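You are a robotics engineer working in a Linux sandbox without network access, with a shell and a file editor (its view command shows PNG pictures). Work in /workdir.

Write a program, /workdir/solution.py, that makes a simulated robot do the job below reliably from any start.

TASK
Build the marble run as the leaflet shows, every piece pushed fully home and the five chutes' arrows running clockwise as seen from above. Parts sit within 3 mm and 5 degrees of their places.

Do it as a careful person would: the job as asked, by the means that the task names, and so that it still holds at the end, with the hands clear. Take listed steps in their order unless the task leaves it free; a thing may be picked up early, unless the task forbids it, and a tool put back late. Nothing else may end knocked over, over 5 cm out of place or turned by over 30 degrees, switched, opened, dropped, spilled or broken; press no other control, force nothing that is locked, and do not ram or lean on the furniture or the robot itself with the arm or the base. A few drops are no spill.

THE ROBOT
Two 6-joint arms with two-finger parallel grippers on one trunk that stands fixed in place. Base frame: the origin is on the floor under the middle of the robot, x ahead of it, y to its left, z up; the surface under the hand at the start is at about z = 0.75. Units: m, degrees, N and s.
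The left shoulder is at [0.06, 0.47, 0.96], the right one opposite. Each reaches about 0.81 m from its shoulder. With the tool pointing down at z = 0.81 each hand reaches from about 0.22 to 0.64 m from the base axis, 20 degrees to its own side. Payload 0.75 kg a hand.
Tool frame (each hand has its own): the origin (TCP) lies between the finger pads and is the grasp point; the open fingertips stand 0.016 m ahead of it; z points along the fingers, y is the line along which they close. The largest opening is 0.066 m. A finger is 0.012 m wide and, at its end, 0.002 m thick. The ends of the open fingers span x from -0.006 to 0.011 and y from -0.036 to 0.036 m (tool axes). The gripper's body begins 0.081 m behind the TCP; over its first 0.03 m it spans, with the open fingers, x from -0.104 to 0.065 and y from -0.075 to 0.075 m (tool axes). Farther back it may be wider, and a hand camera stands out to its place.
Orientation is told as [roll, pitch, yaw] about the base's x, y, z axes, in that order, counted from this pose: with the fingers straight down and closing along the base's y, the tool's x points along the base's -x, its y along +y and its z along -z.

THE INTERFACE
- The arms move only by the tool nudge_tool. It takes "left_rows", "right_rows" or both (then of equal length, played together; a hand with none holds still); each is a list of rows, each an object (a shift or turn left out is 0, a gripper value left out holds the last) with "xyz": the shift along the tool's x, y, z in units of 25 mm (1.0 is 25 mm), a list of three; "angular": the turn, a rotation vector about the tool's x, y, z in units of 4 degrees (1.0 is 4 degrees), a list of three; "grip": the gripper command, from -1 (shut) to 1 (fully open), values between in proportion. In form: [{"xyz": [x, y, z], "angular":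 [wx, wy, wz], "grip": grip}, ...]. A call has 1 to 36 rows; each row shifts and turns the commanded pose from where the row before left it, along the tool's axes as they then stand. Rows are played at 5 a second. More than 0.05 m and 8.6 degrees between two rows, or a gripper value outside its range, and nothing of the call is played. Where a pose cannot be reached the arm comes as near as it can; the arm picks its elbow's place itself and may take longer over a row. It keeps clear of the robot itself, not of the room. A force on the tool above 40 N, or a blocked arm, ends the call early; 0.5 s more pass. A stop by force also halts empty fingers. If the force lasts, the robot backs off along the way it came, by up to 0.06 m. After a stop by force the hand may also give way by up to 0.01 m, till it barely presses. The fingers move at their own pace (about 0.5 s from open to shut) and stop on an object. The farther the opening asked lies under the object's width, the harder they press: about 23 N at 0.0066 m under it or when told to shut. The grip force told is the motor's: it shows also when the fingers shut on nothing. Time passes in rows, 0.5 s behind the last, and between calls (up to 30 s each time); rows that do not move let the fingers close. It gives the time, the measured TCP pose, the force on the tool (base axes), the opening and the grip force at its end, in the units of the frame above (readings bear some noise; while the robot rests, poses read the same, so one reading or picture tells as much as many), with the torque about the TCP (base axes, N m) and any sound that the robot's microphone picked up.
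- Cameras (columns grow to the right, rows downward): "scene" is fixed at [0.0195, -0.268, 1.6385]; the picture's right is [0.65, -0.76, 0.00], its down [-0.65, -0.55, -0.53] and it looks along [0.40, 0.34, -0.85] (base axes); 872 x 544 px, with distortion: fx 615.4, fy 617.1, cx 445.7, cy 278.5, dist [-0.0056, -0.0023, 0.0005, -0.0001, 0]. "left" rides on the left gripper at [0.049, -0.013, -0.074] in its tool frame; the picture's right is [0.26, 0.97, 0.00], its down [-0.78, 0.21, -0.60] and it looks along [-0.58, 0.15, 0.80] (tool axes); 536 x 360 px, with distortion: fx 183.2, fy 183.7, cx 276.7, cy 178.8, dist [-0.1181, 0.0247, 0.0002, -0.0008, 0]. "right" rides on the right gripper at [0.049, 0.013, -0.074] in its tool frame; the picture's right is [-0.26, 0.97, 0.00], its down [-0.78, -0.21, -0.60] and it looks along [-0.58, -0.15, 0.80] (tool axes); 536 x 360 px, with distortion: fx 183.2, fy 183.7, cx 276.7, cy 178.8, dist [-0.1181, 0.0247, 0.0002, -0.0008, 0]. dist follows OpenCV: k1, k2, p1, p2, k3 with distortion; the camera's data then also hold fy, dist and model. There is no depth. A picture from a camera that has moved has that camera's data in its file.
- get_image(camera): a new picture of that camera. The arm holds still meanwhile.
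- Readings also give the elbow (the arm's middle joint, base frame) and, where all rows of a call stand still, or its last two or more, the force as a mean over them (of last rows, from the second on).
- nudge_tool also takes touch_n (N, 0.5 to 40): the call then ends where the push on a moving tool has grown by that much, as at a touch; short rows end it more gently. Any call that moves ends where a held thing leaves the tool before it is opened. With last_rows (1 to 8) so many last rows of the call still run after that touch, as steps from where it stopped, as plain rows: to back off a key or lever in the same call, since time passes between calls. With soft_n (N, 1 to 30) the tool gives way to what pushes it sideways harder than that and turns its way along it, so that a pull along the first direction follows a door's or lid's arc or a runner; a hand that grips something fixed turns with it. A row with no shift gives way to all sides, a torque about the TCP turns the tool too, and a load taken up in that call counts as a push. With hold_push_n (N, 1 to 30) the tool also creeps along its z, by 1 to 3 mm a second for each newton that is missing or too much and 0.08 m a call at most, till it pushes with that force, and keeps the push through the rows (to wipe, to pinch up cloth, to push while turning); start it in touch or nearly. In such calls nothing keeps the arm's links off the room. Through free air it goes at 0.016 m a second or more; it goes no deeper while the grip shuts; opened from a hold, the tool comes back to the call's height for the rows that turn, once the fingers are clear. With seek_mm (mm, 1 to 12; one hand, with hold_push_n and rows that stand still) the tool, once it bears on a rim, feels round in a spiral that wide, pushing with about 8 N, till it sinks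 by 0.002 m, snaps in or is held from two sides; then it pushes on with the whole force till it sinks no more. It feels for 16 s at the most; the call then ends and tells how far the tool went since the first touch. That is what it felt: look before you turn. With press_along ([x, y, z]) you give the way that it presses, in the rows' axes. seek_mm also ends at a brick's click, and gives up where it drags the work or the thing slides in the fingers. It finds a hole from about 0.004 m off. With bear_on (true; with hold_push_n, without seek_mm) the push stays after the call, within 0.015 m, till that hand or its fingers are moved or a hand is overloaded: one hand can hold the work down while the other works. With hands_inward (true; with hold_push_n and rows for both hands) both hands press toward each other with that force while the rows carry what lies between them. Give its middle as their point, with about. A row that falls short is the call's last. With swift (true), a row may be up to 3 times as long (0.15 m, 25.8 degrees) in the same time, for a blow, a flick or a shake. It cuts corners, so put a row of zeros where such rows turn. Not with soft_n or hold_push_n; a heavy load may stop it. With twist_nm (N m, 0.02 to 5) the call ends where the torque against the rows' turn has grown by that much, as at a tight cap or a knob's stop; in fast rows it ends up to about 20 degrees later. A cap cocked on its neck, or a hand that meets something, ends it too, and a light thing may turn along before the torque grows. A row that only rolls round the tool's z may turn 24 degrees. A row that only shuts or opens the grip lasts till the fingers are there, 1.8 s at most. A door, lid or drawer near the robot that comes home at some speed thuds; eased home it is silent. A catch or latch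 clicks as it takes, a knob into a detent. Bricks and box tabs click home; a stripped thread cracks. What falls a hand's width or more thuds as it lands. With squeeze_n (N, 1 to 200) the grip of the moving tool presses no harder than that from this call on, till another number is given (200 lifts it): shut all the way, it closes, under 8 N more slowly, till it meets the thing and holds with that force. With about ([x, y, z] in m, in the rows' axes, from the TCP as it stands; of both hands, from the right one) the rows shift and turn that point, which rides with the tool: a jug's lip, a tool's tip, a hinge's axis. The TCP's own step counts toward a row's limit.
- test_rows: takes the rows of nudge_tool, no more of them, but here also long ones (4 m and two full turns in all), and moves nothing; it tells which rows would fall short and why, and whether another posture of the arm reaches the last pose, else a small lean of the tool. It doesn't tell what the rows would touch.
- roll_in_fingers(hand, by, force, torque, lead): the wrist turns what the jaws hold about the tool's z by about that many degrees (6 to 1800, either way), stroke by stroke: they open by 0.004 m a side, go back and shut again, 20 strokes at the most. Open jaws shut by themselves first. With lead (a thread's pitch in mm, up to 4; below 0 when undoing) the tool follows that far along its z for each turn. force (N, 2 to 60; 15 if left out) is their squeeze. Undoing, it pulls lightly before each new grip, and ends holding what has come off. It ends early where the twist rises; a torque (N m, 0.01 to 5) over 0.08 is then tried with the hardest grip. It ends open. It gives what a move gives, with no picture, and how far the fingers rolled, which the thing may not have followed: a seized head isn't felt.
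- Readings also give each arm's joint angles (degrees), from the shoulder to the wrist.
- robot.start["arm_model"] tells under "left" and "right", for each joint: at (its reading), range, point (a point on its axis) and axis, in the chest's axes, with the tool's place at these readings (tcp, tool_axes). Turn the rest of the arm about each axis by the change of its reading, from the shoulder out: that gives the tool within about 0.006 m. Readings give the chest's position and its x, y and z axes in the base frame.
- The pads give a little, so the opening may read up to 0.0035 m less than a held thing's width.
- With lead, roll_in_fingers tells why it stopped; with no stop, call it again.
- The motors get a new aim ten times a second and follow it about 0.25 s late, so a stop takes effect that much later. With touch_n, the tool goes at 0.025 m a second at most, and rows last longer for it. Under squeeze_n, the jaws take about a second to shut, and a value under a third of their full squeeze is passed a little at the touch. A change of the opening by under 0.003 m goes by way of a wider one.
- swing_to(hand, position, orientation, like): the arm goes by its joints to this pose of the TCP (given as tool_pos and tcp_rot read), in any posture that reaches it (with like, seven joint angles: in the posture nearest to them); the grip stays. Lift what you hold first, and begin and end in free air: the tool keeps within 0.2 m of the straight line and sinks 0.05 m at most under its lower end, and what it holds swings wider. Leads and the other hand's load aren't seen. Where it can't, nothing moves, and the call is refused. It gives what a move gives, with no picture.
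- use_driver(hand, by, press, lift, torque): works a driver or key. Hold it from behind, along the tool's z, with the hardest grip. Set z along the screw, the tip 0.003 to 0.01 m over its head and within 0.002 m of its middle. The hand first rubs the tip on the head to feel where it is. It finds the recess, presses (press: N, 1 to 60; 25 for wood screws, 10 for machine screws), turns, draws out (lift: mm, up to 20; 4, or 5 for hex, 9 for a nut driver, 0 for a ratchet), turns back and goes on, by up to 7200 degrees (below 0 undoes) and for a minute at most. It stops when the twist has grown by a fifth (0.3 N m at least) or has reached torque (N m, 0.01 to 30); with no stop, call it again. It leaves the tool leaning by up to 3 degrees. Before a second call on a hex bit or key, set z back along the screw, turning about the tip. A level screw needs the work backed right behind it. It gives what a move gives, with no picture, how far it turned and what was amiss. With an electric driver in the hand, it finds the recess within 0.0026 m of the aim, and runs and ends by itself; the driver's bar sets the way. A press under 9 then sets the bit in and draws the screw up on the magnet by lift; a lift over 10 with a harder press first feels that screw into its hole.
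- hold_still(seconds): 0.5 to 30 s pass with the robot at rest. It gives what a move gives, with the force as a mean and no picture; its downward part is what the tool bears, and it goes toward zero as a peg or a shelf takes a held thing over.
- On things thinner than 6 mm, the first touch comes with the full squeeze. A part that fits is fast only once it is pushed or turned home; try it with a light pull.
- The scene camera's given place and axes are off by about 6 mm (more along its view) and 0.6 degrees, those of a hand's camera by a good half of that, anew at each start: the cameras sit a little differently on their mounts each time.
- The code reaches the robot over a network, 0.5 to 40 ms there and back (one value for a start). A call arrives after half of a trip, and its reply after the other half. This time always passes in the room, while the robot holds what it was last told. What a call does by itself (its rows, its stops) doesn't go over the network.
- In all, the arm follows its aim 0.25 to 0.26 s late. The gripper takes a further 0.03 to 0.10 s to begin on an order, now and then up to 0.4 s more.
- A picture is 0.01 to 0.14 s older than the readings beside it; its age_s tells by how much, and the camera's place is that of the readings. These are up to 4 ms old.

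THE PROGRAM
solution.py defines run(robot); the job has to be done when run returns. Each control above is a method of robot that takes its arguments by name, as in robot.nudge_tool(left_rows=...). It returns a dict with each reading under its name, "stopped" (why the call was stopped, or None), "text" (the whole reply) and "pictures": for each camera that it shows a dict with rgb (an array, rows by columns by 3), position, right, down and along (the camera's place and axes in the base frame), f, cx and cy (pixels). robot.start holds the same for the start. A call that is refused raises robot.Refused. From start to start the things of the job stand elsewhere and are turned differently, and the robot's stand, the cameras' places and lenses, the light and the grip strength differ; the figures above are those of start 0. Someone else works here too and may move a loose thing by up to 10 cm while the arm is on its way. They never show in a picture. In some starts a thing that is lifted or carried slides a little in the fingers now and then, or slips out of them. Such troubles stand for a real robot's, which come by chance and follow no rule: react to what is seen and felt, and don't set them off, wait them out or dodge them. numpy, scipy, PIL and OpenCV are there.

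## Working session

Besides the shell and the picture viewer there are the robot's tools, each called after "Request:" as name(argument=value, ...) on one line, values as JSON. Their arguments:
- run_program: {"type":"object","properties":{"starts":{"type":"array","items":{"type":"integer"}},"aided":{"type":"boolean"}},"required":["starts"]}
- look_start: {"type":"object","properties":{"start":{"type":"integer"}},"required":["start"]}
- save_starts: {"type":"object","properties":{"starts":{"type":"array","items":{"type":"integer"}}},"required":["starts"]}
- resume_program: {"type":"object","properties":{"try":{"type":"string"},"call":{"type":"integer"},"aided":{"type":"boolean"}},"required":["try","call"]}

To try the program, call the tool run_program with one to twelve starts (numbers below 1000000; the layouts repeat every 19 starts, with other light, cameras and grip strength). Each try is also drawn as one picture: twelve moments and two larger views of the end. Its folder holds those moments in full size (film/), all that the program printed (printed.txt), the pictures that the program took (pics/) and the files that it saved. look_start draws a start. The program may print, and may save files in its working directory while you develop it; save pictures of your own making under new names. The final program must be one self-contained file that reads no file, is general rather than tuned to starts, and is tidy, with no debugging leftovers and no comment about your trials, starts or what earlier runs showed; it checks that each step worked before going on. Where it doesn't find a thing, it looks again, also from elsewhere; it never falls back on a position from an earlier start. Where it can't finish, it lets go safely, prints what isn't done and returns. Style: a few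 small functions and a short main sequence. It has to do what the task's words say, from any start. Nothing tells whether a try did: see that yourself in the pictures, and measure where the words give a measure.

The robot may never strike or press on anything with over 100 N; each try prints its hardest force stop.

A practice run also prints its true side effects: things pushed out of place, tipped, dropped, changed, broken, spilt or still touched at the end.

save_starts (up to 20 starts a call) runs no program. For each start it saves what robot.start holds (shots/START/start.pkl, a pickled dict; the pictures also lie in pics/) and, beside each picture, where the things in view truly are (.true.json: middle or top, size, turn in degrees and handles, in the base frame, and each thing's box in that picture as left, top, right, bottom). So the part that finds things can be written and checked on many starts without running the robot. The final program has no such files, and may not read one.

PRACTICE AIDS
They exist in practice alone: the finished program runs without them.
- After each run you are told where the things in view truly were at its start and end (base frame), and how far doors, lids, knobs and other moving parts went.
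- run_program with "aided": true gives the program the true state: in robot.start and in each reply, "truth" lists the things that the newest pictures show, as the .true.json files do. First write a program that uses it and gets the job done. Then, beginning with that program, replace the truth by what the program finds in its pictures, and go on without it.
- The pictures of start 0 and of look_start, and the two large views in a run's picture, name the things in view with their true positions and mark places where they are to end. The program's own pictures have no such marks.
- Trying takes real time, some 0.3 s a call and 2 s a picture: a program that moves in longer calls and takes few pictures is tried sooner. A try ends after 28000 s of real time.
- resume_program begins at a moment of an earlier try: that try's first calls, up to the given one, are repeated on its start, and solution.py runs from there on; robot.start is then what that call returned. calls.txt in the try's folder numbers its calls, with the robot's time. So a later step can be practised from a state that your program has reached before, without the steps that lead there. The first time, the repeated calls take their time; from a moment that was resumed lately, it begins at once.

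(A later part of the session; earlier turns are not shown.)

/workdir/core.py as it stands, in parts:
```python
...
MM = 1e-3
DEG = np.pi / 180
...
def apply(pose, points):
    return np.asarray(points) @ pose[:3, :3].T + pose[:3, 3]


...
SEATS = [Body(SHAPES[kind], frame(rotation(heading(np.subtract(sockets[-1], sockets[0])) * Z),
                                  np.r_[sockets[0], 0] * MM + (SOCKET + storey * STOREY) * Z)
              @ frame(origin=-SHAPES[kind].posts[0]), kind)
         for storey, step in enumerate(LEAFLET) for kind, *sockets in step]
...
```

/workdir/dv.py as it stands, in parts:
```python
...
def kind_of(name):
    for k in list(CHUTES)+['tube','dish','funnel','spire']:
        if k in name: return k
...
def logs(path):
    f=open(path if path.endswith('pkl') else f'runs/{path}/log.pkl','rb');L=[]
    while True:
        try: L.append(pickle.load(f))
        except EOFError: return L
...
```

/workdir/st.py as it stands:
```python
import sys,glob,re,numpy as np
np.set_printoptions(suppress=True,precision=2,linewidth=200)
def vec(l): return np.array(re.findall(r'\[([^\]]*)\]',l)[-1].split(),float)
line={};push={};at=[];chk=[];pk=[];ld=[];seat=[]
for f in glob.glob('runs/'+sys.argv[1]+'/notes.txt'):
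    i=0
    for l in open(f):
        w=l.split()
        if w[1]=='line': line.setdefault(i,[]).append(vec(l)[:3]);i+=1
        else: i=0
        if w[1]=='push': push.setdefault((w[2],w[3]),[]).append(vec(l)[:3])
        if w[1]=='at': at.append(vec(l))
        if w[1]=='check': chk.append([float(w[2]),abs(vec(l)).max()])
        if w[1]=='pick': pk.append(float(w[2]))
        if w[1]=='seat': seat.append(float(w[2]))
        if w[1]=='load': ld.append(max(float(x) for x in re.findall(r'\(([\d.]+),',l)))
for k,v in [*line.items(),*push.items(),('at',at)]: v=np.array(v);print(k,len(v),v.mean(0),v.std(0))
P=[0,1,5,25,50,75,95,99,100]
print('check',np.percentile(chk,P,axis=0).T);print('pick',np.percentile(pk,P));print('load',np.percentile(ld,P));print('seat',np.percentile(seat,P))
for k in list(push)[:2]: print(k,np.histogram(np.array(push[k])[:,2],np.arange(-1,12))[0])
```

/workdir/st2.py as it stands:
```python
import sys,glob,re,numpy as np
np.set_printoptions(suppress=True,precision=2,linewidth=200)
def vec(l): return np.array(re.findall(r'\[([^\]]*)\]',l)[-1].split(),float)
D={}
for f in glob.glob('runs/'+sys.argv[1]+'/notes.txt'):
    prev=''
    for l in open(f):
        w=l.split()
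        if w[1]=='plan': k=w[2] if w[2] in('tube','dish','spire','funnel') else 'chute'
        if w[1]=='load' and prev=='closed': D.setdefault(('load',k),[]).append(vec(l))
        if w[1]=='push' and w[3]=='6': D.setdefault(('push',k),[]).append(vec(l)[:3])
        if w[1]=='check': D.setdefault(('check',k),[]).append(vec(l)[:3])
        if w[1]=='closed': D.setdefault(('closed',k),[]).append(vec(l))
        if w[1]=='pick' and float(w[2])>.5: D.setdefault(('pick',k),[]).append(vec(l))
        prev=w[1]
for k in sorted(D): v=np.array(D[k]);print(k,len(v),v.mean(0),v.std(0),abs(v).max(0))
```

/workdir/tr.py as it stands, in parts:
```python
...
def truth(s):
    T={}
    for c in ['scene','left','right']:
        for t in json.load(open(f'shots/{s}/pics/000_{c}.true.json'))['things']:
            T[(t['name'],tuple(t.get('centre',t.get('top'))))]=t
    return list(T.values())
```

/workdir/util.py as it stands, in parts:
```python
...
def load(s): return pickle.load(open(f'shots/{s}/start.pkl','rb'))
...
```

Request:
run_program(starts=[38,40,42,48,50,51,52,53,54,55,56,59])

```text
start 38: the program ran to its end; ended at 754 s after 438 calls; force stops 0; side effects: none; picture: runs/018_start38/film.png
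truly, at the start (base frame, m): finish dish middle [0.387, 0.129, 0.778], turned -87.0 degrees; blue chute middle [0.522, 0.275, 0.778], turned -175.0 degrees; red chute middle [0.375, -0.055, 0.778], turned 93.0 degrees; yellow chute middle [0.45, 0.385, 0.778], turned 88.0 degrees; purple chute middle [0.515, 0.39, 0.778], turned -92.0 degrees; orange chute middle [0.347, 0.281, 0.778], turned 85.0 degrees; column tube middle [0.585, -0.114, 0.778], turned -174.0 degrees; column tube middle [0.58, -0.063, 0.778], turned -90.0 degrees; column tube middle [0.576, -0.164, 0.778], turned 97.0 degrees; column tube middle [0.479, -0.152, 0.778], turned 91.0 degrees; column tube middle [0.336, -0.16, 0.778], turned -40.0 degrees; column tube middle [0.287, 0.061, 0.765], turned -95.0 degrees; column tube middle [0.302, -0.092, 0.772], turned 35.0 degrees; column tube middle [0.529, -0.073, 0.778], turned 1.0 degrees; column tube middle [0.642, 0.305, 0.772], turned -71.0 degrees; column tube middle [0.375, 0.434, 0.778], turned -73.0 degrees
truly, at the end (base frame, m): finish dish middle [0.498, 0.151, 0.786], turned -45.0 degrees; blue chute middle [0.47, 0.13, 0.822], turned 90.0 degrees; red chute middle [0.519, 0.079, 0.857], turned 180.0 degrees; yellow chute middle [0.569, 0.129, 0.893], turned -90.0 degrees; purple chute middle [0.519, 0.179, 0.929], turned 0.0 degrees; orange chute middle [0.469, 0.129, 0.965], turned 90.0 degrees; column tube middle [0.469, 0.179, 0.893], turned -115.0 degrees; column tube middle [0.469, 0.079, 0.893], turned -87.0 degrees; column tube middle [0.569, 0.179, 0.857], turned 120.0 degrees; column tube middle [0.47, 0.179, 0.857], turned -89.0 degrees; column tube middle [0.569, 0.179, 0.822], turned 32.0 degrees; column tube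 middle [0.469, 0.079, 0.929], turned 75.0 degrees; column tube middle [0.47, 0.08, 0.786], turned 101.0 degrees; column tube middle [0.569, 0.079, 0.822], turned 49.0 degrees; column tube middle [0.569, 0.079, 0.786], turned -63.0 degrees; column tube middle [0.57, 0.179, 0.786], turned 18.0 degrees
The marble run is built.
calls 438 cpu 43

start 40: the program ran to its end; ended at 740 s after 436 calls; force stops 0; side effects: none; picture: runs/018_start40/film.png
truly, at the start (base frame, m): finish dish middle [0.316, -0.013, 0.774], turned 89.0 degrees; blue chute middle [0.58, 0.235, 0.778], turned -88.0 degrees; red chute middle [0.355, -0.291, 0.778], turned 96.0 degrees; yellow chute middle [0.463, 0.294, 0.775], turned -97.0 degrees; purple chute middle [0.52, 0.151, 0.778], turned 90.0 degrees; orange chute middle [0.354, 0.263, 0.778], turned -110.0 degrees; column tube middle [0.58, -0.15, 0.778], turned -90.0 degrees; column tube middle [0.58, -0.213, 0.778], turned -90.0 degrees; column tube middle [0.559, -0.273, 0.778], turned 3.0 degrees; column tube middle [0.448, -0.297, 0.778], turned 177.0 degrees; column tube middle [0.461, -0.223, 0.778], turned -42.0 degrees; column tube middle [0.317, -0.109, 0.772], turned 130.0 degrees; column tube middle [0.311, -0.181, 0.772], turned 155.0 degrees; column tube middle [0.396, -0.045, 0.778], turned -47.0 degrees; column tube middle [0.663, 0.09, 0.765], turned -79.0 degrees; column tube middle [0.445, 0.125, 0.778], turned -126.0 degrees
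truly, at the end (base frame, m): finish dish middle [0.497, 0.001, 0.786], turned -44.0 degrees; blue chute middle [0.468, -0.021, 0.822], turned 90.0 degrees; red chute middle [0.518, -0.071, 0.857], turned -179.0 degrees; yellow chute middle [0.568, -0.02, 0.893], turned -90.0 degrees; purple chute middle [0.519, 0.03, 0.929], turned 1.0 degrees; orange chute middle [0.468, -0.021, 0.965], turned 89.0 degrees; column tube middle [0.568, -0.07, 0.822], turned -123.0 degrees; column tube middle [0.468, 0.029, 0.857], turned 59.0 degrees; column tube middle [0.469, -0.071, 0.786], turned -134.0 degrees; column tube middle [0.569, 0.03, 0.822], turned 173.0 degrees; column tube middle [0.468, 0.029, 0.893], turned 69.0 degrees; column tube middle [0.569, 0.03, 0.786], turned -10.0 degrees; column tube middle [0.468, -0.072, 0.929], turned -145.0 degrees; column tube middle [0.568, 0.03, 0.857], turned -42.0 degrees; marble funnel middle [0.468, -0.071, 1.001], turned -102.0 degrees; spire middle [0.468, 0.028, 1.001], turned 58.0 degrees
The marble run is built.
calls 436 cpu 32

start 42: the program ran to its end; ended at 860 s after 476 calls; force stops 0; side effects: none; picture: runs/018_start42/film.png
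truly, at the start (base frame, m): finish dish middle [0.3, -0.047, 0.776], turned 20.0 degrees; blue chute middle [0.53, 0.185, 0.778], turned -88.0 degrees; red chute middle [0.318, -0.359, 0.777], turned 178.0 degrees; yellow chute middle [0.4, 0.185, 0.778], turned 88.0 degrees; purple chute middle [0.465, 0.19, 0.778], turned -92.0 degrees; orange chute middle [0.33, 0.185, 0.778], turned -87.0 degrees; column tube middle [0.53, -0.2, 0.778], turned -90.0 degrees; column tube middle [0.53, -0.263, 0.778], turned -90.0 degrees; column tube middle [0.496, -0.369, 0.778], turned 43.0 degrees; column tube middle [0.369, -0.205, 0.778], turned -96.0 degrees; column tube middle [0.464, -0.263, 0.778], turned -90.0 degrees; column tube middle [0.255, -0.249, 0.772], turned 177.0 degrees; column tube middle [0.421, -0.317, 0.778], turned 119.0 degrees; column tube middle [0.398, -0.263, 0.778], turned -90.0 degrees; column tube middle [0.618, 0.053, 0.766], turned -94.0 degrees; column tube middle [0.331, -0.131, 0.778], turned -62.0 degrees
truly, at the end (base frame, m): finish dish middle [0.449, -0.048, 0.786], turned -45.0 degrees; blue chute middle [0.419, -0.069, 0.822], turned 90.0 degrees; red chute middle [0.469, -0.119, 0.857], turned 180.0 degrees; yellow chute middle [0.519, -0.07, 0.893], turned -90.0 degrees; purple chute middle [0.468, -0.019, 0.929], turned -1.0 degrees; orange chute middle [0.418, -0.068, 0.965], turned 90.0 degrees; column tube middle [0.418, -0.118, 0.893], turned -132.0 degrees; column tube middle [0.519, -0.12, 0.786], turned 161.0 degrees; column tube middle [0.52, -0.019, 0.822], turned 162.0 degrees; column tube middle [0.419, -0.019, 0.857], turned 151.0 degrees; column tube middle [0.52, -0.019, 0.786], turned -180.0 degrees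; column tube middle [0.418, -0.019, 0.893], turned 75.0 degrees; column tube middle [0.42, -0.119, 0.786], turned 46.0 degrees; column tube middle [0.519, -0.12, 0.822], turned 12.0 degrees; column tube middle [0.418, -0.118, 0.929], turned -41.0 degrees; column tube middle [0.519, -0.02, 0.857], turned 1.0 degrees
Trying again: the blue piece isn't where it was.
The marble run is built.
calls 476 cpu 44

start 48: the program ran to its end; ended at 704 s after 409 calls; force stops 0; side effects: none; picture: runs/018_start48/film.png
truly, at the start (base frame, m): finish dish middle [0.349, 0.091, 0.778], turned 162.0 degrees; blue chute middle [0.58, 0.385, 0.778], turned -88.0 degrees; red chute middle [0.375, -0.055, 0.778], turned 93.0 degrees; yellow chute middle [0.45, 0.385, 0.778], turned 88.0 degrees; purple chute middle [0.5, 0.393, 0.778], turned -90.0 degrees; orange chute middle [0.342, 0.351, 0.775], turned -27.0 degrees; column tube middle [0.58, 0.0, 0.778], turned -90.0 degrees; column tube middle [0.547, -0.049, 0.778], turned -93.0 degrees; column tube middle [0.58, -0.126, 0.778], turned -90.0 degrees; column tube middle [0.388, 0.168, 0.778], turned -24.0 degrees; column tube middle [0.458, -0.141, 0.778], turned -141.0 degrees; column tube middle [0.523, 0.013, 0.778], turned 168.0 degrees; column tube middle [0.315, -0.075, 0.772], turned -33.0 degrees; column tube middle [0.427, -0.081, 0.778], turned 99.0 degrees; column tube middle [0.663, 0.373, 0.772], turned 166.0 degrees; column tube middle [0.34, 0.251, 0.778], turned -171.0 degrees
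truly, at the end (base frame, m): finish dish middle [0.498, 0.152, 0.786], turned -45.0 degrees; blue chute middle [0.469, 0.13, 0.822], turned 90.0 degrees; red chute middle [0.519, 0.08, 0.857], turned -180.0 degrees; yellow chute middle [0.569, 0.13, 0.893], turned -90.0 degrees; purple chute middle [0.519, 0.18, 0.929], turned 0.0 degrees; orange chute middle [0.469, 0.13, 0.965], turned 90.0 degrees; column tube middle [0.469, 0.08, 0.929], turned -79.0 degrees; column tube middle [0.469, 0.08, 0.893], turned -117.0 degrees; column tube middle [0.468, 0.179, 0.893], turned 32.0 degrees; column tube middle [0.569, 0.18, 0.786], turned -109.0 degrees; column tube middle [0.468, 0.18, 0.857], turned -85.0 degrees; column tube middle [0.568, 0.18, 0.857], turned -167.0 degrees; column tube middle [0.569, 0.081, 0.786], turned -21.0 degrees; column tube middle [0.569, 0.081, 0.822], turned 130.0 degrees; column tube middle [0.469, 0.081, 0.786], turned -42.0 degrees; marble funnel middle [0.469, 0.08, 1.001], turned 31.0 degrees
The marble run is built.
calls 409 cpu 29

start 50: the program ran to its end; ended at 759 s after 438 calls; force stops 0; side effects: none; picture: runs/018_start50/film.png
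truly, at the start (base frame, m): finish dish middle [0.313, 0.292, 0.772], turned -89.0 degrees; blue chute middle [0.621, 0.349, 0.775], turned 121.0 degrees; red chute middle [0.406, -0.196, 0.778], turned 32.0 degrees; yellow chute middle [0.45, 0.335, 0.778], turned 88.0 degrees; purple chute middle [0.515, 0.34, 0.778], turned -92.0 degrees; orange chute middle [0.38, 0.335, 0.778], turned -87.0 degrees; column tube middle [0.536, -0.035, 0.778], turned 67.0 degrees; column tube middle [0.58, -0.113, 0.778], turned -90.0 degrees; column tube middle [0.594, -0.213, 0.778], turned -153.0 degrees; column tube middle [0.532, 0.195, 0.778], turned -59.0 degrees; column tube middle [0.514, -0.113, 0.778], turned -90.0 degrees; column tube middle [0.524, -0.182, 0.778], turned 12.0 degrees; column tube middle [0.272, 0.021, 0.766], turned -90.0 degrees; column tube middle [0.375, -0.067, 0.778], turned -161.0 degrees; column tube middle [0.649, 0.245, 0.772], turned -82.0 degrees; column tube middle [0.34, 0.185, 0.778], turned -97.0 degrees
truly, at the end (base frame, m): finish dish middle [0.496, 0.102, 0.786], turned -45.0 degrees; blue chute middle [0.467, 0.081, 0.822], turned 91.0 degrees; red chute middle [0.518, 0.031, 0.857], turned -180.0 degrees; yellow chute middle [0.567, 0.081, 0.893], turned -89.0 degrees; purple chute middle [0.516, 0.131, 0.929], turned 0.0 degrees; orange chute middle [0.466, 0.08, 0.965], turned 90.0 degrees; column tube middle [0.468, 0.031, 0.893], turned 48.0 degrees; column tube middle [0.466, 0.131, 0.893], turned -111.0 degrees; column tube middle [0.568, 0.031, 0.822], turned -170.0 degrees; column tube middle [0.467, 0.031, 0.786], turned -18.0 degrees; column tube middle [0.466, 0.131, 0.857], turned -37.0 degrees; column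 tube middle [0.567, 0.131, 0.857], turned -45.0 degrees; column tube middle [0.467, 0.03, 0.929], turned 47.0 degrees; column tube middle [0.568, 0.031, 0.786], turned -122.0 degrees; column tube middle [0.567, 0.131, 0.822], turned -79.0 degrees; column tube middle [0.567, 0.131, 0.786], turned 124.0 degrees
The marble run is built.
calls 438 cpu 35

start 51: the program ran to its end; ended at 787 s after 468 calls; force stops 0; side effects: none; picture: runs/018_start51/film.png
truly, at the start (base frame, m): finish dish middle [0.341, -0.036, 0.778], turned 118.0 degrees; blue chute middle [0.58, 0.235, 0.778], turned -88.0 degrees; red chute middle [0.375, -0.205, 0.778], turned 93.0 degrees; yellow chute middle [0.45, 0.235, 0.778], turned 88.0 degrees; purple chute middle [0.515, 0.24, 0.778], turned -92.0 degrees; orange chute middle [0.38, 0.235, 0.778], turned -87.0 degrees; column tube middle [0.527, -0.286, 0.778], turned 94.0 degrees; column tube middle [0.574, -0.15, 0.778], turned 99.0 degrees; column tube middle [0.58, -0.276, 0.778], turned -90.0 degrees; column tube middle [0.482, -0.158, 0.778], turned 1.0 degrees; column tube middle [0.481, -0.224, 0.778], turned 96.0 degrees; column tube middle [0.437, -0.273, 0.778], turned 97.0 degrees; column tube middle [0.302, -0.146, 0.772], turned -179.0 degrees; column tube middle [0.363, -0.304, 0.778], turned 71.0 degrees; column tube middle [0.663, 0.102, 0.772], turned 140.0 degrees; column tube middle [0.299, 0.237, 0.772], turned 121.0 degrees
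truly, at the end (base frame, m): finish dish middle [0.497, 0.0, 0.786], turned -44.0 degrees; blue chute middle [0.468, -0.021, 0.822], turned 90.0 degrees; red chute middle [0.519, -0.071, 0.857], turned -180.0 degrees; yellow chute middle [0.569, -0.02, 0.893], turned -89.0 degrees; purple chute middle [0.519, 0.029, 0.929], turned 0.0 degrees; orange chute middle [0.469, -0.021, 0.965], turned 90.0 degrees; column tube middle [0.569, -0.071, 0.822], turned 164.0 degrees; column tube middle [0.47, -0.071, 0.893], turned 62.0 degrees; column tube middle [0.569, -0.07, 0.786], turned -33.0 degrees; column tube middle [0.468, 0.029, 0.893], turned -35.0 degrees; column tube middle [0.568, 0.03, 0.857], turned 38.0 degrees; column tube middle [0.568, 0.03, 0.822], turned 68.0 degrees; column tube middle [0.469, -0.071, 0.786], turned 78.0 degrees; column tube middle [0.468, 0.029, 0.857], turned 144.0 degrees; column tube middle [0.47, -0.071, 0.929], turned 135.0 degrees; column tube middle [0.568, 0.03, 0.786], turned 169.0 degrees
The marble run is built.
calls 468 cpu 35

start 52: the program ran to its end; ended at 928 s after 508 calls; force stops 0; side effects: none; picture: runs/018_start52/film.png
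truly, at the start (base frame, m): finish dish middle [0.296, 0.059, 0.778], turned 145.0 degrees; blue chute middle [0.593, 0.257, 0.769], turned -110.0 degrees; red chute middle [0.325, -0.155, 0.778], turned 93.0 degrees; yellow chute middle [0.374, 0.28, 0.778], turned -120.0 degrees; purple chute middle [0.465, 0.29, 0.778], turned -92.0 degrees; orange chute middle [0.234, 0.374, 0.766], turned 85.0 degrees; column tube middle [0.53, -0.1, 0.778], turned -90.0 degrees; column tube middle [0.53, -0.163, 0.778], turned -90.0 degrees; column tube middle [0.516, -0.259, 0.778], turned -123.0 degrees; column tube middle [0.26, -0.201, 0.772], turned -108.0 degrees; column tube middle [0.394, -0.12, 0.778], turned -12.0 degrees; column tube middle [0.411, -0.258, 0.778], turned 116.0 degrees; column tube middle [0.244, -0.112, 0.772], turned 10.0 degrees; column tube middle [0.355, -0.257, 0.778], turned -153.0 degrees; column tube middle [0.525, 0.165, 0.778], turned -90.0 degrees; column tube middle [0.458, 0.182, 0.778], turned -178.0 degrees
truly, at the end (base frame, m): red chute middle [0.468, -0.02, 0.857], turned 180.0 degrees; yellow chute middle [0.518, 0.03, 0.893], turned -90.0 degrees; purple chute middle [0.469, 0.08, 0.929], turned 0.0 degrees; orange chute middle [0.419, 0.03, 0.965], turned 90.0 degrees; column tube middle [0.419, -0.019, 0.929], turned -168.0 degrees; column tube middle [0.419, 0.08, 0.893], turned -69.0 degrees; column tube middle [0.518, -0.02, 0.822], turned -118.0 degrees; column tube middle [0.519, -0.02, 0.786], turned 81.0 degrees; marble funnel middle [0.419, -0.02, 1.001], turned -83.0 degrees; spire middle [0.419, 0.08, 1.001], turned 115.0 degrees; kitchen scale tare button middle [0.534, -0.475, 0.769], slid to -0.0 (shut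 0.0, open 0.002); kitchen scale middle [0.62, -0.42, 0.759], turned -90.0 degrees; patch cable middle [0.607, 0.602, 0.753]; plush toy middle [0.583, 0.678, 0.771]; red wire middle [0.663, 0.412, 0.762]; left control key middle [0.665, 0.365, 0.775], slid to -0.0 (shut 0.0, open 0.004)
truly, parts that move: kitchen scale tare button slides from 0 (shut) to 2 (open) mm: -0 at the start, -0 to -0 on the way, -0 at the end; left control key slides from 0 (shut) to 4 (open) mm: -0 at the start, -0 to -0 on the way, -0 at the end
Trying again: the tube piece isn't where it was.
Trying again: stopped in row 9 (left hand): the held thing left the tool; the commanded pose is now the measured one.
The marble run is built.
calls 508 cpu 58

start 53: the program ran to its end; ended at 753 s after 442 calls; force stops 0; side effects: none; picture: runs/018_start53/film.png
truly, at the start (base frame, m): finish dish middle [0.387, -0.071, 0.778], turned -87.0 degrees; blue chute middle [0.58, 0.185, 0.778], turned -88.0 degrees; red chute middle [0.358, -0.36, 0.778], turned -85.0 degrees; yellow chute middle [0.45, 0.185, 0.778], turned 88.0 degrees; purple chute middle [0.515, 0.19, 0.778], turned -92.0 degrees; orange chute middle [0.35, 0.254, 0.775], turned -63.0 degrees; column tube middle [0.58, -0.2, 0.778], turned -90.0 degrees; column tube middle [0.58, -0.263, 0.778], turned -90.0 degrees; column tube middle [0.58, -0.326, 0.778], turned -90.0 degrees; column tube middle [0.514, -0.2, 0.778], turned -90.0 degrees; column tube middle [0.514, -0.263, 0.778], turned -90.0 degrees; column tube middle [0.295, -0.229, 0.772], turned -142.0 degrees; column tube middle [0.31, -0.014, 0.772], turned 62.0 degrees; column tube middle [0.51, -0.326, 0.778], turned -20.0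 degrees; column tube middle [0.604, 0.067, 0.778], turned 163.0 degrees; column tube middle [0.454, -0.197, 0.778], turned 33.0 degrees
truly, at the end (base frame, m): finish dish middle [0.497, -0.047, 0.786], turned -45.0 degrees; blue chute middle [0.468, -0.069, 0.822], turned 90.0 degrees; red chute middle [0.517, -0.119, 0.857], turned 180.0 degrees; yellow chute middle [0.568, -0.07, 0.893], turned -90.0 degrees; purple chute middle [0.518, -0.02, 0.929], turned 0.0 degrees; orange chute middle [0.468, -0.069, 0.965], turned 90.0 degrees; column tube middle [0.468, -0.119, 0.893], turned -131.0 degrees; column tube middle [0.568, -0.02, 0.857], turned -120.0 degrees; column tube middle [0.568, -0.019, 0.786], turned -119.0 degrees; column tube middle [0.468, -0.119, 0.786], turned 163.0 degrees; column tube middle [0.568, -0.119, 0.786], turned -121.0 degrees; column tube middle [0.568, -0.119, 0.822], turned 154.0 degrees; column tube middle [0.467, -0.019, 0.857], turned -40.0 degrees; column tube middle [0.568, -0.019, 0.822], turned -65.0 degrees; column tube middle [0.468, -0.119, 0.929], turned -178.0 degrees; column tube middle [0.467, -0.019, 0.893], turned 15.0 degrees
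The marble run is built.
calls 442 cpu 33

start 54: the program ran to its end; ended at 712 s after 418 calls; force stops 0; side effects: none; picture: runs/018_start54/film.png
truly, at the start (base frame, m): finish dish middle [0.383, 0.032, 0.778], turned 101.0 degrees; blue chute middle [0.58, 0.285, 0.778], turned -88.0 degrees; red chute middle [0.321, -0.202, 0.775], turned -71.0 degrees; yellow chute middle [0.45, 0.285, 0.778], turned 88.0 degrees; purple chute middle [0.515, 0.29, 0.778], turned -92.0 degrees; orange chute middle [0.388, 0.3, 0.778], turned 100.0 degrees; column tube middle [0.549, -0.101, 0.778], turned 103.0 degrees; column tube middle [0.58, -0.163, 0.778], turned -90.0 degrees; column tube middle [0.58, -0.226, 0.778], turned -90.0 degrees; column tube middle [0.317, 0.144, 0.772], turned -43.0 degrees; column tube middle [0.503, -0.15, 0.778], turned -1.0 degrees; column tube middle [0.514, -0.226, 0.778], turned -90.0 degrees; column tube middle [0.416, -0.234, 0.778], turned -102.0 degrees; column tube middle [0.448, -0.163, 0.778], turned -90.0 degrees; column tube middle [0.654, 0.142, 0.772], turned 66.0 degrees; column tube middle [0.299, -0.002, 0.772], turned 177.0 degrees
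truly, at the end (base frame, m): finish dish middle [0.499, 0.051, 0.786], turned -45.0 degrees; blue chute middle [0.47, 0.03, 0.822], turned 90.0 degrees; red chute middle [0.52, -0.021, 0.857], turned 179.0 degrees; yellow chute middle [0.57, 0.028, 0.893], turned -90.0 degrees; purple chute middle [0.52, 0.079, 0.929], turned -1.0 degrees; orange chute middle [0.469, 0.031, 0.965], turned 89.0 degrees; column tube middle [0.469, -0.019, 0.929], turned 44.0 degrees; column tube middle [0.57, -0.021, 0.822], turned -105.0 degrees; column tube middle [0.47, -0.02, 0.786], turned -123.0 degrees; column tube middle [0.57, 0.078, 0.786], turned -74.0 degrees; column tube middle [0.569, -0.021, 0.786], turned -130.0 degrees; column tube middle [0.469, -0.02, 0.893], turned -151.0 degrees; column tube middle [0.57, 0.078, 0.857], turned 103.0 degrees; marble funnel middle [0.468, -0.02, 1.001], turned -36.0 degrees; spire middle [0.471, 0.081, 1.001], turned -76.0 degrees; kitchen scale tare button middle [0.584, -0.475, 0.769], slid to -0.0 (shut 0.0, open 0.002)
truly, parts that move: kitchen scale tare button slides from 0 (shut) to 2 (open) mm: -0 at the start, -0 to -0 on the way, -0 at the end
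The marble run is built.
calls 418 cpu 26

start 55: the program ran to its end; ended at 733 s after 429 calls; force stops 0; side effects: none; picture: runs/018_start55/film.png
truly, at the start (base frame, m): finish dish middle [0.361, -0.014, 0.778], turned 61.0 degrees; blue chute middle [0.58, 0.235, 0.778], turned -88.0 degrees; red chute middle [0.375, -0.205, 0.778], turned 93.0 degrees; yellow chute middle [0.45, 0.235, 0.778], turned 88.0 degrees; purple chute middle [0.515, 0.24, 0.778], turned -92.0 degrees; orange chute middle [0.346, 0.272, 0.775], turned -6.0 degrees; column tube middle [0.58, -0.15, 0.778], turned -90.0 degrees; column tube middle [0.58, -0.213, 0.778], turned -90.0 degrees; column tube middle [0.58, -0.276, 0.778], turned -90.0 degrees; column tube middle [0.313, -0.173, 0.772], turned -135.0 degrees; column tube middle [0.299, -0.243, 0.772], turned 109.0 degrees; column tube middle [0.529, -0.221, 0.778], turned 132.0 degrees; column tube middle [0.448, -0.15, 0.778], turned -90.0 degrees; column tube middle [0.506, -0.297, 0.778], turned 147.0 degrees; column tube middle [0.661, 0.218, 0.772], turned 62.0 degrees; column tube middle [0.459, 0.124, 0.778], turned 144.0 degrees
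truly, at the end (base frame, m): finish dish middle [0.497, 0.001, 0.786], turned -44.0 degrees; blue chute middle [0.468, -0.021, 0.822], turned 91.0 degrees; red chute middle [0.519, -0.071, 0.857], turned -180.0 degrees; yellow chute middle [0.568, -0.021, 0.893], turned -89.0 degrees; purple chute middle [0.518, 0.029, 0.929], turned 1.0 degrees; orange chute middle [0.468, -0.022, 0.965], turned 90.0 degrees; column tube middle [0.468, -0.072, 0.929], turned -127.0 degrees; column tube middle [0.468, 0.029, 0.857], turned -136.0 degrees; column tube middle [0.569, -0.071, 0.822], turned -148.0 degrees; column tube middle [0.469, -0.071, 0.893], turned -130.0 degrees; column tube middle [0.469, -0.071, 0.786], turned 11.0 degrees; column tube middle [0.569, -0.07, 0.786], turned 99.0 degrees; column tube middle [0.468, 0.029, 0.893], turned 108.0 degrees; marble funnel middle [0.468, -0.073, 1.001], turned 16.0 degrees; spire middle [0.468, 0.028, 1.001], turned 174.0 degrees; kitchen scale tare button middle [0.584, -0.525, 0.769], slid to -0.0 (shut 0.0, open 0.002)
truly, parts that move: kitchen scale tare button slides from 0 (shut) to 2 (open) mm: -0 at the start, -0 to -0 on the way, -0 at the end
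The marble run is built.
calls 429 cpu 33

start 56: the program ran to its end; ended at 756 s after 429 calls; force stops 0; side effects: none; picture: runs/018_start56/film.png
truly, at the start (base frame, m): finish dish middle [0.353, -0.036, 0.776], turned 18.0 degrees; blue chute middle [0.58, 0.176, 0.778], turned 93.0 degrees; red chute middle [0.345, -0.271, 0.775], turned 154.0 degrees; yellow chute middle [0.45, 0.235, 0.778], turned 88.0 degrees; purple chute middle [0.516, 0.27, 0.778], turned -91.0 degrees; orange chute middle [0.328, 0.264, 0.775], turned -76.0 degrees; column tube middle [0.58, -0.15, 0.778], turned -90.0 degrees; column tube middle [0.58, -0.213, 0.778], turned -90.0 degrees; column tube middle [0.58, -0.276, 0.778], turned -90.0 degrees; column tube middle [0.377, -0.113, 0.778], turned -98.0 degrees; column tube middle [0.508, -0.184, 0.778], turned 1.0 degrees; column tube middle [0.514, -0.276, 0.778], turned -90.0 degrees; column tube middle [0.304, 0.098, 0.772], turned -103.0 degrees; column tube middle [0.271, -0.134, 0.765], turned 94.0 degrees; column tube middle [0.66, 0.274, 0.772], turned -114.0 degrees; column tube middle [0.52, 0.096, 0.778], turned 54.0 degrees
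truly, at the end (base frame, m): finish dish middle [0.498, 0.003, 0.786], turned -45.0 degrees; blue chute middle [0.468, -0.018, 0.822], turned 90.0 degrees; red chute middle [0.518, -0.068, 0.857], turned -180.0 degrees; yellow chute middle [0.568, -0.018, 0.893], turned -90.0 degrees; purple chute middle [0.518, 0.032, 0.929], turned 0.0 degrees; orange chute middle [0.468, -0.018, 0.965], turned 90.0 degrees; column tube middle [0.468, -0.068, 0.893], turned -165.0 degrees; column tube middle [0.469, 0.032, 0.893], turned -132.0 degrees; column tube middle [0.569, -0.069, 0.786], turned -122.0 degrees; column tube middle [0.568, 0.032, 0.857], turned -78.0 degrees; column tube middle [0.568, -0.068, 0.822], turned -59.0 degrees; column tube middle [0.468, -0.068, 0.786], turned -168.0 degrees; column tube middle [0.568, 0.032, 0.786], turned 171.0 degrees; column tube middle [0.468, -0.068, 0.929], turned -165.0 degrees; column tube middle [0.568, 0.032, 0.822], turned -118.0 degrees; column tube middle [0.468, 0.032, 0.857], turned 113.0 degrees
The marble run is built.
calls 429 cpu 35

start 59: the program ran to its end; ended at 839 s after 469 calls; force stops 0; side effects: none; picture: runs/018_start59/film.png
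truly, at the start (base frame, m): finish dish middle [0.316, -0.013, 0.774], turned 89.0 degrees; blue chute middle [0.58, 0.235, 0.778], turned -88.0 degrees; red chute middle [0.355, -0.291, 0.778], turned 96.0 degrees; yellow chute middle [0.463, 0.294, 0.775], turned -97.0 degrees; purple chute middle [0.52, 0.151, 0.778], turned 90.0 degrees; orange chute middle [0.354, 0.263, 0.778], turned -110.0 degrees; column tube middle [0.58, -0.15, 0.778], turned -90.0 degrees; column tube middle [0.58, -0.213, 0.778], turned -90.0 degrees; column tube middle [0.559, -0.273, 0.778], turned 3.0 degrees; column tube middle [0.448, -0.297, 0.778], turned 177.0 degrees; column tube middle [0.461, -0.223, 0.778], turned -42.0 degrees; column tube middle [0.317, -0.109, 0.772], turned 130.0 degrees; column tube middle [0.311, -0.181, 0.772], turned 155.0 degrees; column tube middle [0.396, -0.045, 0.778], turned -47.0 degrees; column tube middle [0.663, 0.09, 0.765], turned -79.0 degrees; column tube middle [0.445, 0.125, 0.778], turned -126.0 degrees
truly, at the end (base frame, m): finish dish middle [0.498, 0.0, 0.786], turned -44.0 degrees; blue chute middle [0.469, -0.021, 0.822], turned 90.0 degrees; red chute middle [0.519, -0.071, 0.857], turned -179.0 degrees; yellow chute middle [0.569, -0.02, 0.893], turned -90.0 degrees; purple chute middle [0.518, 0.029, 0.929], turned 1.0 degrees; orange chute middle [0.469, -0.022, 0.965], turned 91.0 degrees; column tube middle [0.469, -0.072, 0.893], turned -164.0 degrees; column tube middle [0.47, -0.071, 0.786], turned -162.0 degrees; column tube middle [0.468, 0.028, 0.857], turned 132.0 degrees; column tube middle [0.569, -0.07, 0.822], turned 29.0 degrees; column tube middle [0.569, 0.03, 0.822], turned 135.0 degrees; column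 tube middle [0.468, 0.028, 0.893], turned -168.0 degrees; column tube middle [0.57, 0.03, 0.786], turned -13.0 degrees; column tube middle [0.47, -0.072, 0.929], turned -112.0 degrees; column tube middle [0.569, 0.03, 0.857], turned -33.0 degrees; marble funnel middle [0.47, -0.072, 1.001], turned -169.0 degrees
Trying again: the purple piece isn't where it was.
The marble run is built.
calls 469 cpu 41
```

```bash
cd /workdir; ls runs/018_start55 runs/018_start55/film; ls runs/018_start55/pics | tail -4; du -sh runs; df -h . | tail -1; python st.py '018*'; python st2.py '018*' | grep -E "spire|load|check"; grep -E -B1 -A3 "SETB" runs/018*/notes.txt | grep -v -E "push|line|^--" | cut -c6-190
```

```text
runs/018_start55:
calls.txt
film
film.png
log.pkl
notes.txt
pics
printed.txt
solution.py

runs/018_start55/film:
00_0s.png
01_33s.png
02_57s.png
03_108s.png
04_139s.png
05_179s.png
06_222s.png
07_279s.png
08_346s.png
09_488s.png
10_608s.png
11_733s.png
463_right.json
463_right.png
475_right.json
475_right.png
2.4G	runs
/dev/vda        252G  4.1G   78G   5% /
0 221 [-0.13 -0.01 11.22] [0.62 0.59 0.97]
1 108 [-0.13  0.    9.72] [0.62 0.69 1.05]
2 67 [ 0.   -0.08  9.65] [0.79 0.68 1.1 ]
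3 43 [-0.01  0.14  9.43] [0.83 0.7  1.17]
('5', '0') 221 [-0.07  0.01  4.71] [0.63 0.63 1.43]
('2', '0') 221 [0.07 0.01 2.02] [0.69 0.66 1.4 ]
('0', '3') 218 [0.22 0.07 0.06] [0.61 0.58 1.02]
('0', '6') 218 [-0.01  0.06 -0.09] [0.65 0.61 0.88]
at 242 [-0.13 -0.01 -0.11 -0.01 -0.01  0.  ] [0.88 0.78 1.1  0.2  0.22 0.18]
check [[0.47 0.57 0.65 0.76 0.82 0.86 0.91 0.96 0.98]
 [0.1  0.2  0.2  0.4  0.6  0.8  1.2  1.97 2.3 ]]
pick [0.19 0.42 0.72 0.8  0.85 0.89 0.97 0.99 1.  ]
load [0.54 0.58 0.62 0.69 0.73 0.78 0.86 0.92 0.96]
seat [0.63 0.68 0.71 0.78 0.82 0.87 0.96 0.99 1.  ]
('5', '0') [ 1  3  6 14 29 63 78 18  4  3  2  0]
('2', '0') [ 4 36 79 69 16  6  3  5  3  0  0  0]
('check', 'chute') 60 [ 0.39 -0.11 -0.14] [0.46 0.48 0.45] [1.4 1.8 1. ]
('check', 'dish') 12 [-0.02 -0.17  0.04] [0.26 0.22 0.2 ] [0.6 0.6 0.4]
('check', 'funnel') 12 [ 0.01 -0.13 -0.06] [0.32 0.42 0.3 ] [0.7 0.7 0.7]
('check', 'spire') 12 [ 0.04 -0.38  0.67] [0.52 0.31 0.86] [1.  0.9 2.3]
('check', 'tube') 120 [-0.21 -0.13  0.19] [0.49 0.39 0.34] [2.1 1.1 1. ]
('closed', 'spire') 12 [ 0.32  0.33 -0.44  0.06 -0.07  0.06] [1.22 0.79 0.93 0.16 0.22 0.17] [2.4 1.6 2.  0.3 0.5 0.3]
('load', 'chute') 76 [-0.39  0.17  0.29 -0.11  0.05 -0.02] [0.48 0.2  0.43 0.35 0.71 0.7 ] [1.3 0.6 1.6 1.2 3.4 3.7]
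('load', 'dish') 12 [-0.34  0.13  0.26  0.26 -0.45  0.22] [0.4  0.24 0.47 0.56 0.93 0.32] [1.1 0.5 1.4 1.7 3.3 0.7]
('load', 'funnel') 12 [-0.11  0.15  0.39 -0.03 -0.33  0.02] [0.73 0.17 0.29 0.28 0.89 0.21] [1.9 0.4 1.1 0.5 2.1 0.4]
('load', 'spire') 12 [ 0.53  0.12 -1.32 -0.12 -2.61  0.04] [0.63 0.2  0.89 0.91 1.97 0.62] [1.9 0.4 3.1 2.1 5.6 1.5]
('load', 'tube') 129 [-0.31  0.11  0.33 -0.04 -0.08 -0.  ] [0.6  0.18 0.71 0.58 0.88 0.63] [5.3 0.5 4.6 5.9 5.  6.8]
('pick', 'spire') 12 [-0.01  0.34 -0.11 -0.12  0.04  0.  ] [0.54 0.62 0.25 0.32 0.39 0.  ] [1.3 1.1 0.6 0.7 0.7 0. ]
('push', 'spire') 12 [0.12 0.52 1.42] [0.55 0.65 0.6 ] [1.4 1.8 2.4]
018_start42/notes.txt-181     pick 0.19 206 [11.2 -2.7 -0.3  0.9 -0.5  2.6]
018_start42/notes.txt:181 SETBACK the blue piece isn't where it was
018_start42/notes.txt-202   tower [0.79] [-0.3 -0.3  0.2 -0.   0.2 -0.4]
018_start42/notes.txt-202   searched left missing []
018_start42/notes.txt-202 plan blue left cost 4.8 pick 0.0 hold 0 tilt 10 az 15 from [516.  88. 778.] up 1.0 to [316. -57. 778.] up 1.0
018_start52/notes.txt-150     pick 0.27 93 [ 6.7 -7.3 -1.  -0.3  0.3 -0. ]
018_start52/notes.txt:150 SETBACK the tube piece isn't where it was
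018_start52/notes.txt-171   tower [0.86] [ 0.1  0.2  0.2 -0.1 -0.1 -0. ]
018_start52/notes.txt-171   searched right missing []
018_start52/notes.txt-171 plan tube right cost 0.6 pick 0.1 hold 0 tilt 28 az 15 from [ 383. -134.  778.] up 1.0 SEAT
018_start52/notes.txt-463    # ['stopped in row 9 (left hand): the held thing left the tool; the commanded pose is now the measured one']
018_start52/notes.txt:464 SETBACK stopped in row 9 (left hand): the held thing left the tool; the commanded pose is now the measured one
018_start52/notes.txt-488   tower [0.75] [ 0.8 -0.  -0.2 -0.   0.  -0.1]
018_start52/notes.txt-488   searched left missing []
018_start52/notes.txt-488 plan funnel left cost 0.6 pick 0.3 hold 0 tilt 35 az 0 from [219. 201. 779.] up 1.0 SEAT
018_start59/notes.txt-49     pick 0.23 159 [-4.8  0.5  0.2  0.1  1.4 -1.1]
018_start59/notes.txt:49 SETBACK the purple piece isn't where it was
018_start59/notes.txt-71   tower [0.94, 0.94, 0.95] [-0.1 -0.1  0.1 -0.1  0.1 -0.1]
018_start59/notes.txt-71   searched left missing []
018_start59/notes.txt-71 plan purple left cost 0.9 pick 0.4 hold 5 tilt 0 az 120 from [525. 217. 778.] up 1.0 to [412. 186. 778.] up 1.0
```

View /workdir/runs/018_start55/film.png

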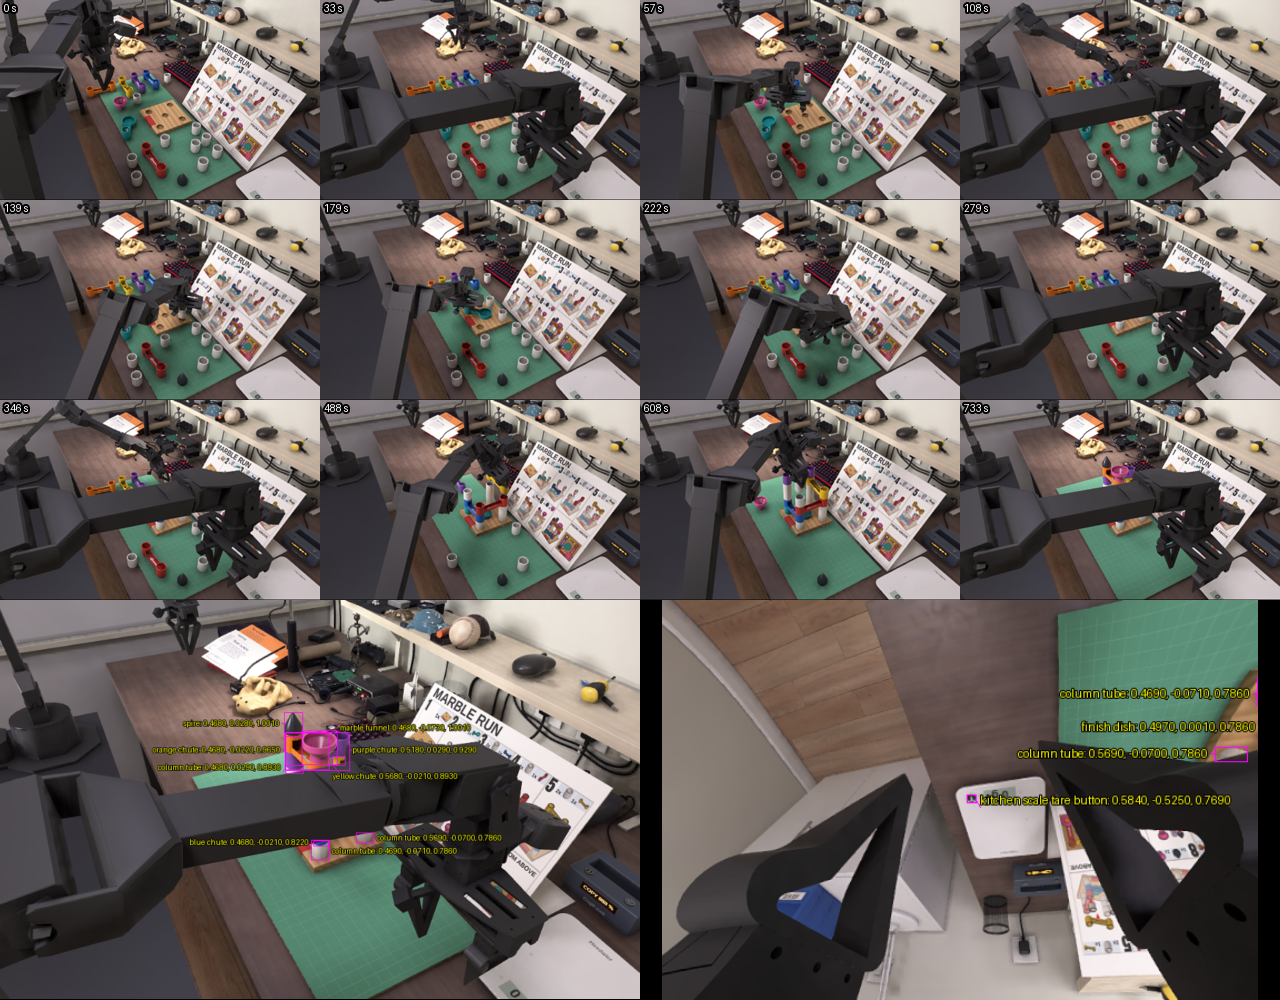

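```bash
cd /workdir && cat > dev.py <<'E'
from dv import *
import glob,json,sys
names=Counter()
for s in range(38):
    for c in('scene','left','right'):
        for t in json.load(open(f'shots/{s}/pics/000_{c}.true.json'))['things']:
            names[t['name']]+=1
            if 'base' in t['name'] or 'plate' in t['name']: last=(s,t)
if len(sys.argv)>2: print(names)
for r in sorted(glob.glob('runs/'+sys.argv[1])):
    T=[t for t in logs(r+'/log.pkl')[-1]['truth'] if kind_of(t['name'])]
    P=np.array([t['centre'] for t in T]);K=[kind_of(t['name']) for t in T]
    c0=P[K.index('blue')]+[.05,0,0];c0=np.round((c0-[.018,.03,0])/.05)*.05+[.018,.03,0];c0[2]=.756
    N=np.array([apply(s.pose,[.04085*(s.kind=='dish'),0,.022]) for s in SEATS])
    idx=[np.linalg.norm(N+c0-p,axis=1).argmin() for p in P];D=(P-c0-N[idx])[:,:2]/MM;st=((N[idx,2]-.03)/.036).round();ok=abs(D).max(1)<8
    b=(st==0)&ok
    A=lambda n:np.array([[[1,0,-y],[0,1,x]] for x,y,_ in n/MM]).reshape(-1,3)
    m=np.linalg.lstsq(A(N[idx][b]),D[b].ravel(),rcond=None)[0];E=D-(A(N[idx])@m).reshape(-1,2)
    print(r[5:],'plate',m[:2].round(1),round(m[2]/DEG,1),'by storey rel',[float(np.linalg.norm(E[(st==k)&ok],axis=1).max().round(1)) for k in range(7) if ((st==k)&ok).any()],'world max',np.linalg.norm(D[ok],axis=1).max().round(1),'tilt',max(t['tilt'] for t,o in zip(T,ok) if o))
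E
python dev.py '017*' n
```

```text
Counter({'column tube': 1140, 'finish dish': 114, 'blue chute': 114, 'red chute': 114, 'yellow chute': 114, 'purple chute': 114, 'orange chute': 114})
017_start1 plate [-0.3  1.2] 0.4 by storey rel [0.6, 1.2, 1.1, 0.9, 1.2, 0.3] world max 2.2 tilt 0
017_start10 plate [ 1.5 -0. ] 0.1 by storey rel [0.6, 0.6, 0.6, 1.2, 1.6, 0.5] world max 2.2 tilt 0
017_start11 plate [2.5 0.4] 0.3 by storey rel [0.8, 0.7, 1.2, 0.8, 0.9, 0.5] world max 3.2 tilt 0
017_start14 plate [ 2.5 -0.1] 0.3 by storey rel [0.4, 0.8, 1.4, 1.4, 1.2, 0.6] world max 3.2 tilt 0
017_start2 plate [1.  1.2] 0.2 by storey rel [0.7, 1.1, 1.1, 1.9, 0.9] world max 2.2 tilt 0
017_start3 plate [-0.4  0.8] -0.5 by storey rel [0.7, 0.7, 1.0, 1.0, 1.0, 1.0] world max 2.2 tilt 0
017_start4 plate [ 0.6 -0.4] -0.6 by storey rel [0.3, 1.1, 1.5, 1.5, 2.2, 2.0] world max 2.2 tilt 0
017_start5 plate [ 0.7 -0.8] 0.3 by storey rel [0.6, 1.1, 1.0, 0.9, 1.0, 0.7, 1.0] world max 1.4 tilt 0
017_start6 plate [0.2 2.4] 0.8 by storey rel [0.4, 0.9, 1.6, 1.6, 1.5, 1.2] world max 3.6 tilt 0
017_start7 plate [-1.5  0.9] 0.3 by storey rel [0.4, 0.6, 1.4, 1.4, 1.5, 1.6] world max 3.0 tilt 0
017_start8 plate [ 1. -0.] -0.0 by storey rel [0.1, 1.0, 1.4, 1.4, 1.4, 1.4] world max 1.1 tilt 0
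017_start9 plate [ 0.  -0.3] 0.2 by storey rel [0.5, 1.1, 1.4, 1.0, 1.3, 1.8] world max 2.2 tilt 0
```

```bash
cd /workdir && grep -il -E "click|sound" runs/*/printed.txt runs/*/notes.txt runs/*/calls.txt | head; for r in 008 009 010 011; do echo == $r; head -c 1200 runs/${r}_start16/printed.txt | tail -c 700; done; sed -n 1,22p runs/018_start55/notes.txt | cut -c1-140; sed -n 55,66p runs/018_start55/calls.txt | cut -c1-150
```

```text
== 008
2 33.2
    10 [ 1.75 -0.48 11.76  0.2  -0.13  0.  ] [ 5.8  6.3 -2.8] 0.0302 33.2
    8 [ 0.38 -0.92  7.29 -0.23 -0.16 -0.07] [-0.18 -0.36  1.76] 0.0302 33.2
    6 [-0.75 -0.06  5.71 -0.02  0.17 -0.19] [-4.19 -5.22  2.25] 0.0302 33.1
    4 [ 0.14  0.06  4.64  0.11  0.13 -0.04] [-2.91 -2.89  2.28] 0.0302 33.2
    2 [ 0.28 -0.45  1.71 -0.03 -0.1  -0.17] [-0.35 -0.56  2.16] 0.0302 32.9
    0 [-0.03 -0.53 -0.2  -0.13 -0.06  0.1 ] [-2.96 -4.15  1.88] 0.0302 33.0
  inhand down [-0.26 -0.21  0.33 -0.09 -0.27  0.05] 0.76 58 vis [-49.81 -49.99  30.46] true [-51. -51.  30.] 0 None
    F3 [-0.15 -0.42 -1.   -0.14  0.    0.09] [-3.35 -4.33  4.33] 0.0302 32.9
    F6 [ 0.13  0.35 -0.94  0.22  0.09 -0.08] [== 009
02 33.4
    10 [ 0.73  1.06  9.81 -0.2  -0.22 -0.21] [-0.6 -1.6  1.7] 0.0302 32.8
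    8 [ 0.14  0.55  6.97 -0.45 -0.08 -0.07] [-1.26 -1.4   2.05] 0.0302 33.4
    6 [ 1.03  2.    7.2   0.31 -0.1  -0.05] [-0.18  0.02  4.7 ] 0.0302 33.1
    3 [ 0.87  1.85  7.07  0.19 -0.18 -0.07] [-3.56 -3.81  5.17] 0.0302 33.0
    0 [ 1.2   2.16  6.89  0.24 -0.26 -0.14] [-6.2  -7.35 10.21] 0.0302 33.1
  inhand down [-0.01 -0.02 -0.16  0.1  -0.28 -0.05] 0.77 56 vis [-49.11 -47.8   36.77] true [-49. -48.  36.] 0 None
    F3 [ 2.15  3.22  6.84  0.45 -0.57  0.18] [-3.25 -4.35 11.72] 0.0302 33.1
    F8 [ 0.78  0.95 -0.45  0.1  -0.07 -0.03] [ 0.31 -0.9  12.34] 0.0298 32.8
    F15 [ 0.79  0.87 -0.43  0.15 -0.07 -0.02== 010
== 011
26 calibrated left 10 11 True [ 0.   0.4  0.2 -5.1 -0.3  0.4] [ 4. 33.  0.]
47 calibrated right 10 11 True [ 0.  -0.1  0.1 -3.   0.5 -1.1] [ 6. 34. -1.]
47 plan tube left cost 2.1 pick 0.6 hold 1 tilt 35 az 30 from [463. 154. 778.] up 1.0 SEAT
49     pick 0.89 94 [ 0.2  0.1  0.4 -0.5  0.4 -0. ]
51     at [ 1.   0.9  0.8  0.1 -0.4  0. ]
52     closed 0.0304 [ 1.1  0.9  0.6 -0.1 -0.3  0.1]
54     load [(0.73, 70), (0.75, 71)] [ 0.3  0.2 -0.2 -0.1 -0.6  0.1]
54     seat 0.97 190 [ 0.1  0.5  0.2 -0.1  0.1 -0.1] [0. 0. 0.]
56     load [(0.76, 70), (0.76, 71)] [-0.   0.   0.   0.  -0.1 -0. ]
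56     seat 0.95 156 [-0.3 -0.2  0.3 -0.1  0.1  0.1] [0. 0. 0.]
57       line [-0.8  0.4  9.9]
58       line [-0.8  0.1 10. ]
59       line [ 1.2 -0.5  9.4]
60       line [-0.9 -0.1  8.2]
61       push 5 0 [0.5 0.7 5.6]
62       push 2 0 [-0.4  1.1  0.2]
63       push 0 3 [ 0.   0.5 -0. ]
64       push 0 6 [ 0.2  0.4 -0.1]
68     seat 0.97 155 [-0.2  0.8 -0.  -0.1  0.1  0.2] [0. 0. 0.]
68     check 0.88 84 [ 0.5 -0.3 -0. ]
68 plan tube right cost 0.7 pick 0.1 hold 0 tilt 28 az 285 from [ 533. -191.  778.] up 1.0 SEAT
71     pick 0.9 94 [-0.4 -0.4 -0.4  1.1  0.2  0. ]
55 103.5 s swing_to
56 103.5 s get_image
57 104.3 s swing_to
58 105.1 s swing_to
59 105.8 s swing_to
60 106.6 s swing_to
61 108.5 s nudge_tool
62 109.4 s nudge_tool
63 110.5 s nudge_tool
64 111.6 s nudge_tool
65 112.9 s nudge_tool
66 114.1 s nudge_tool
```

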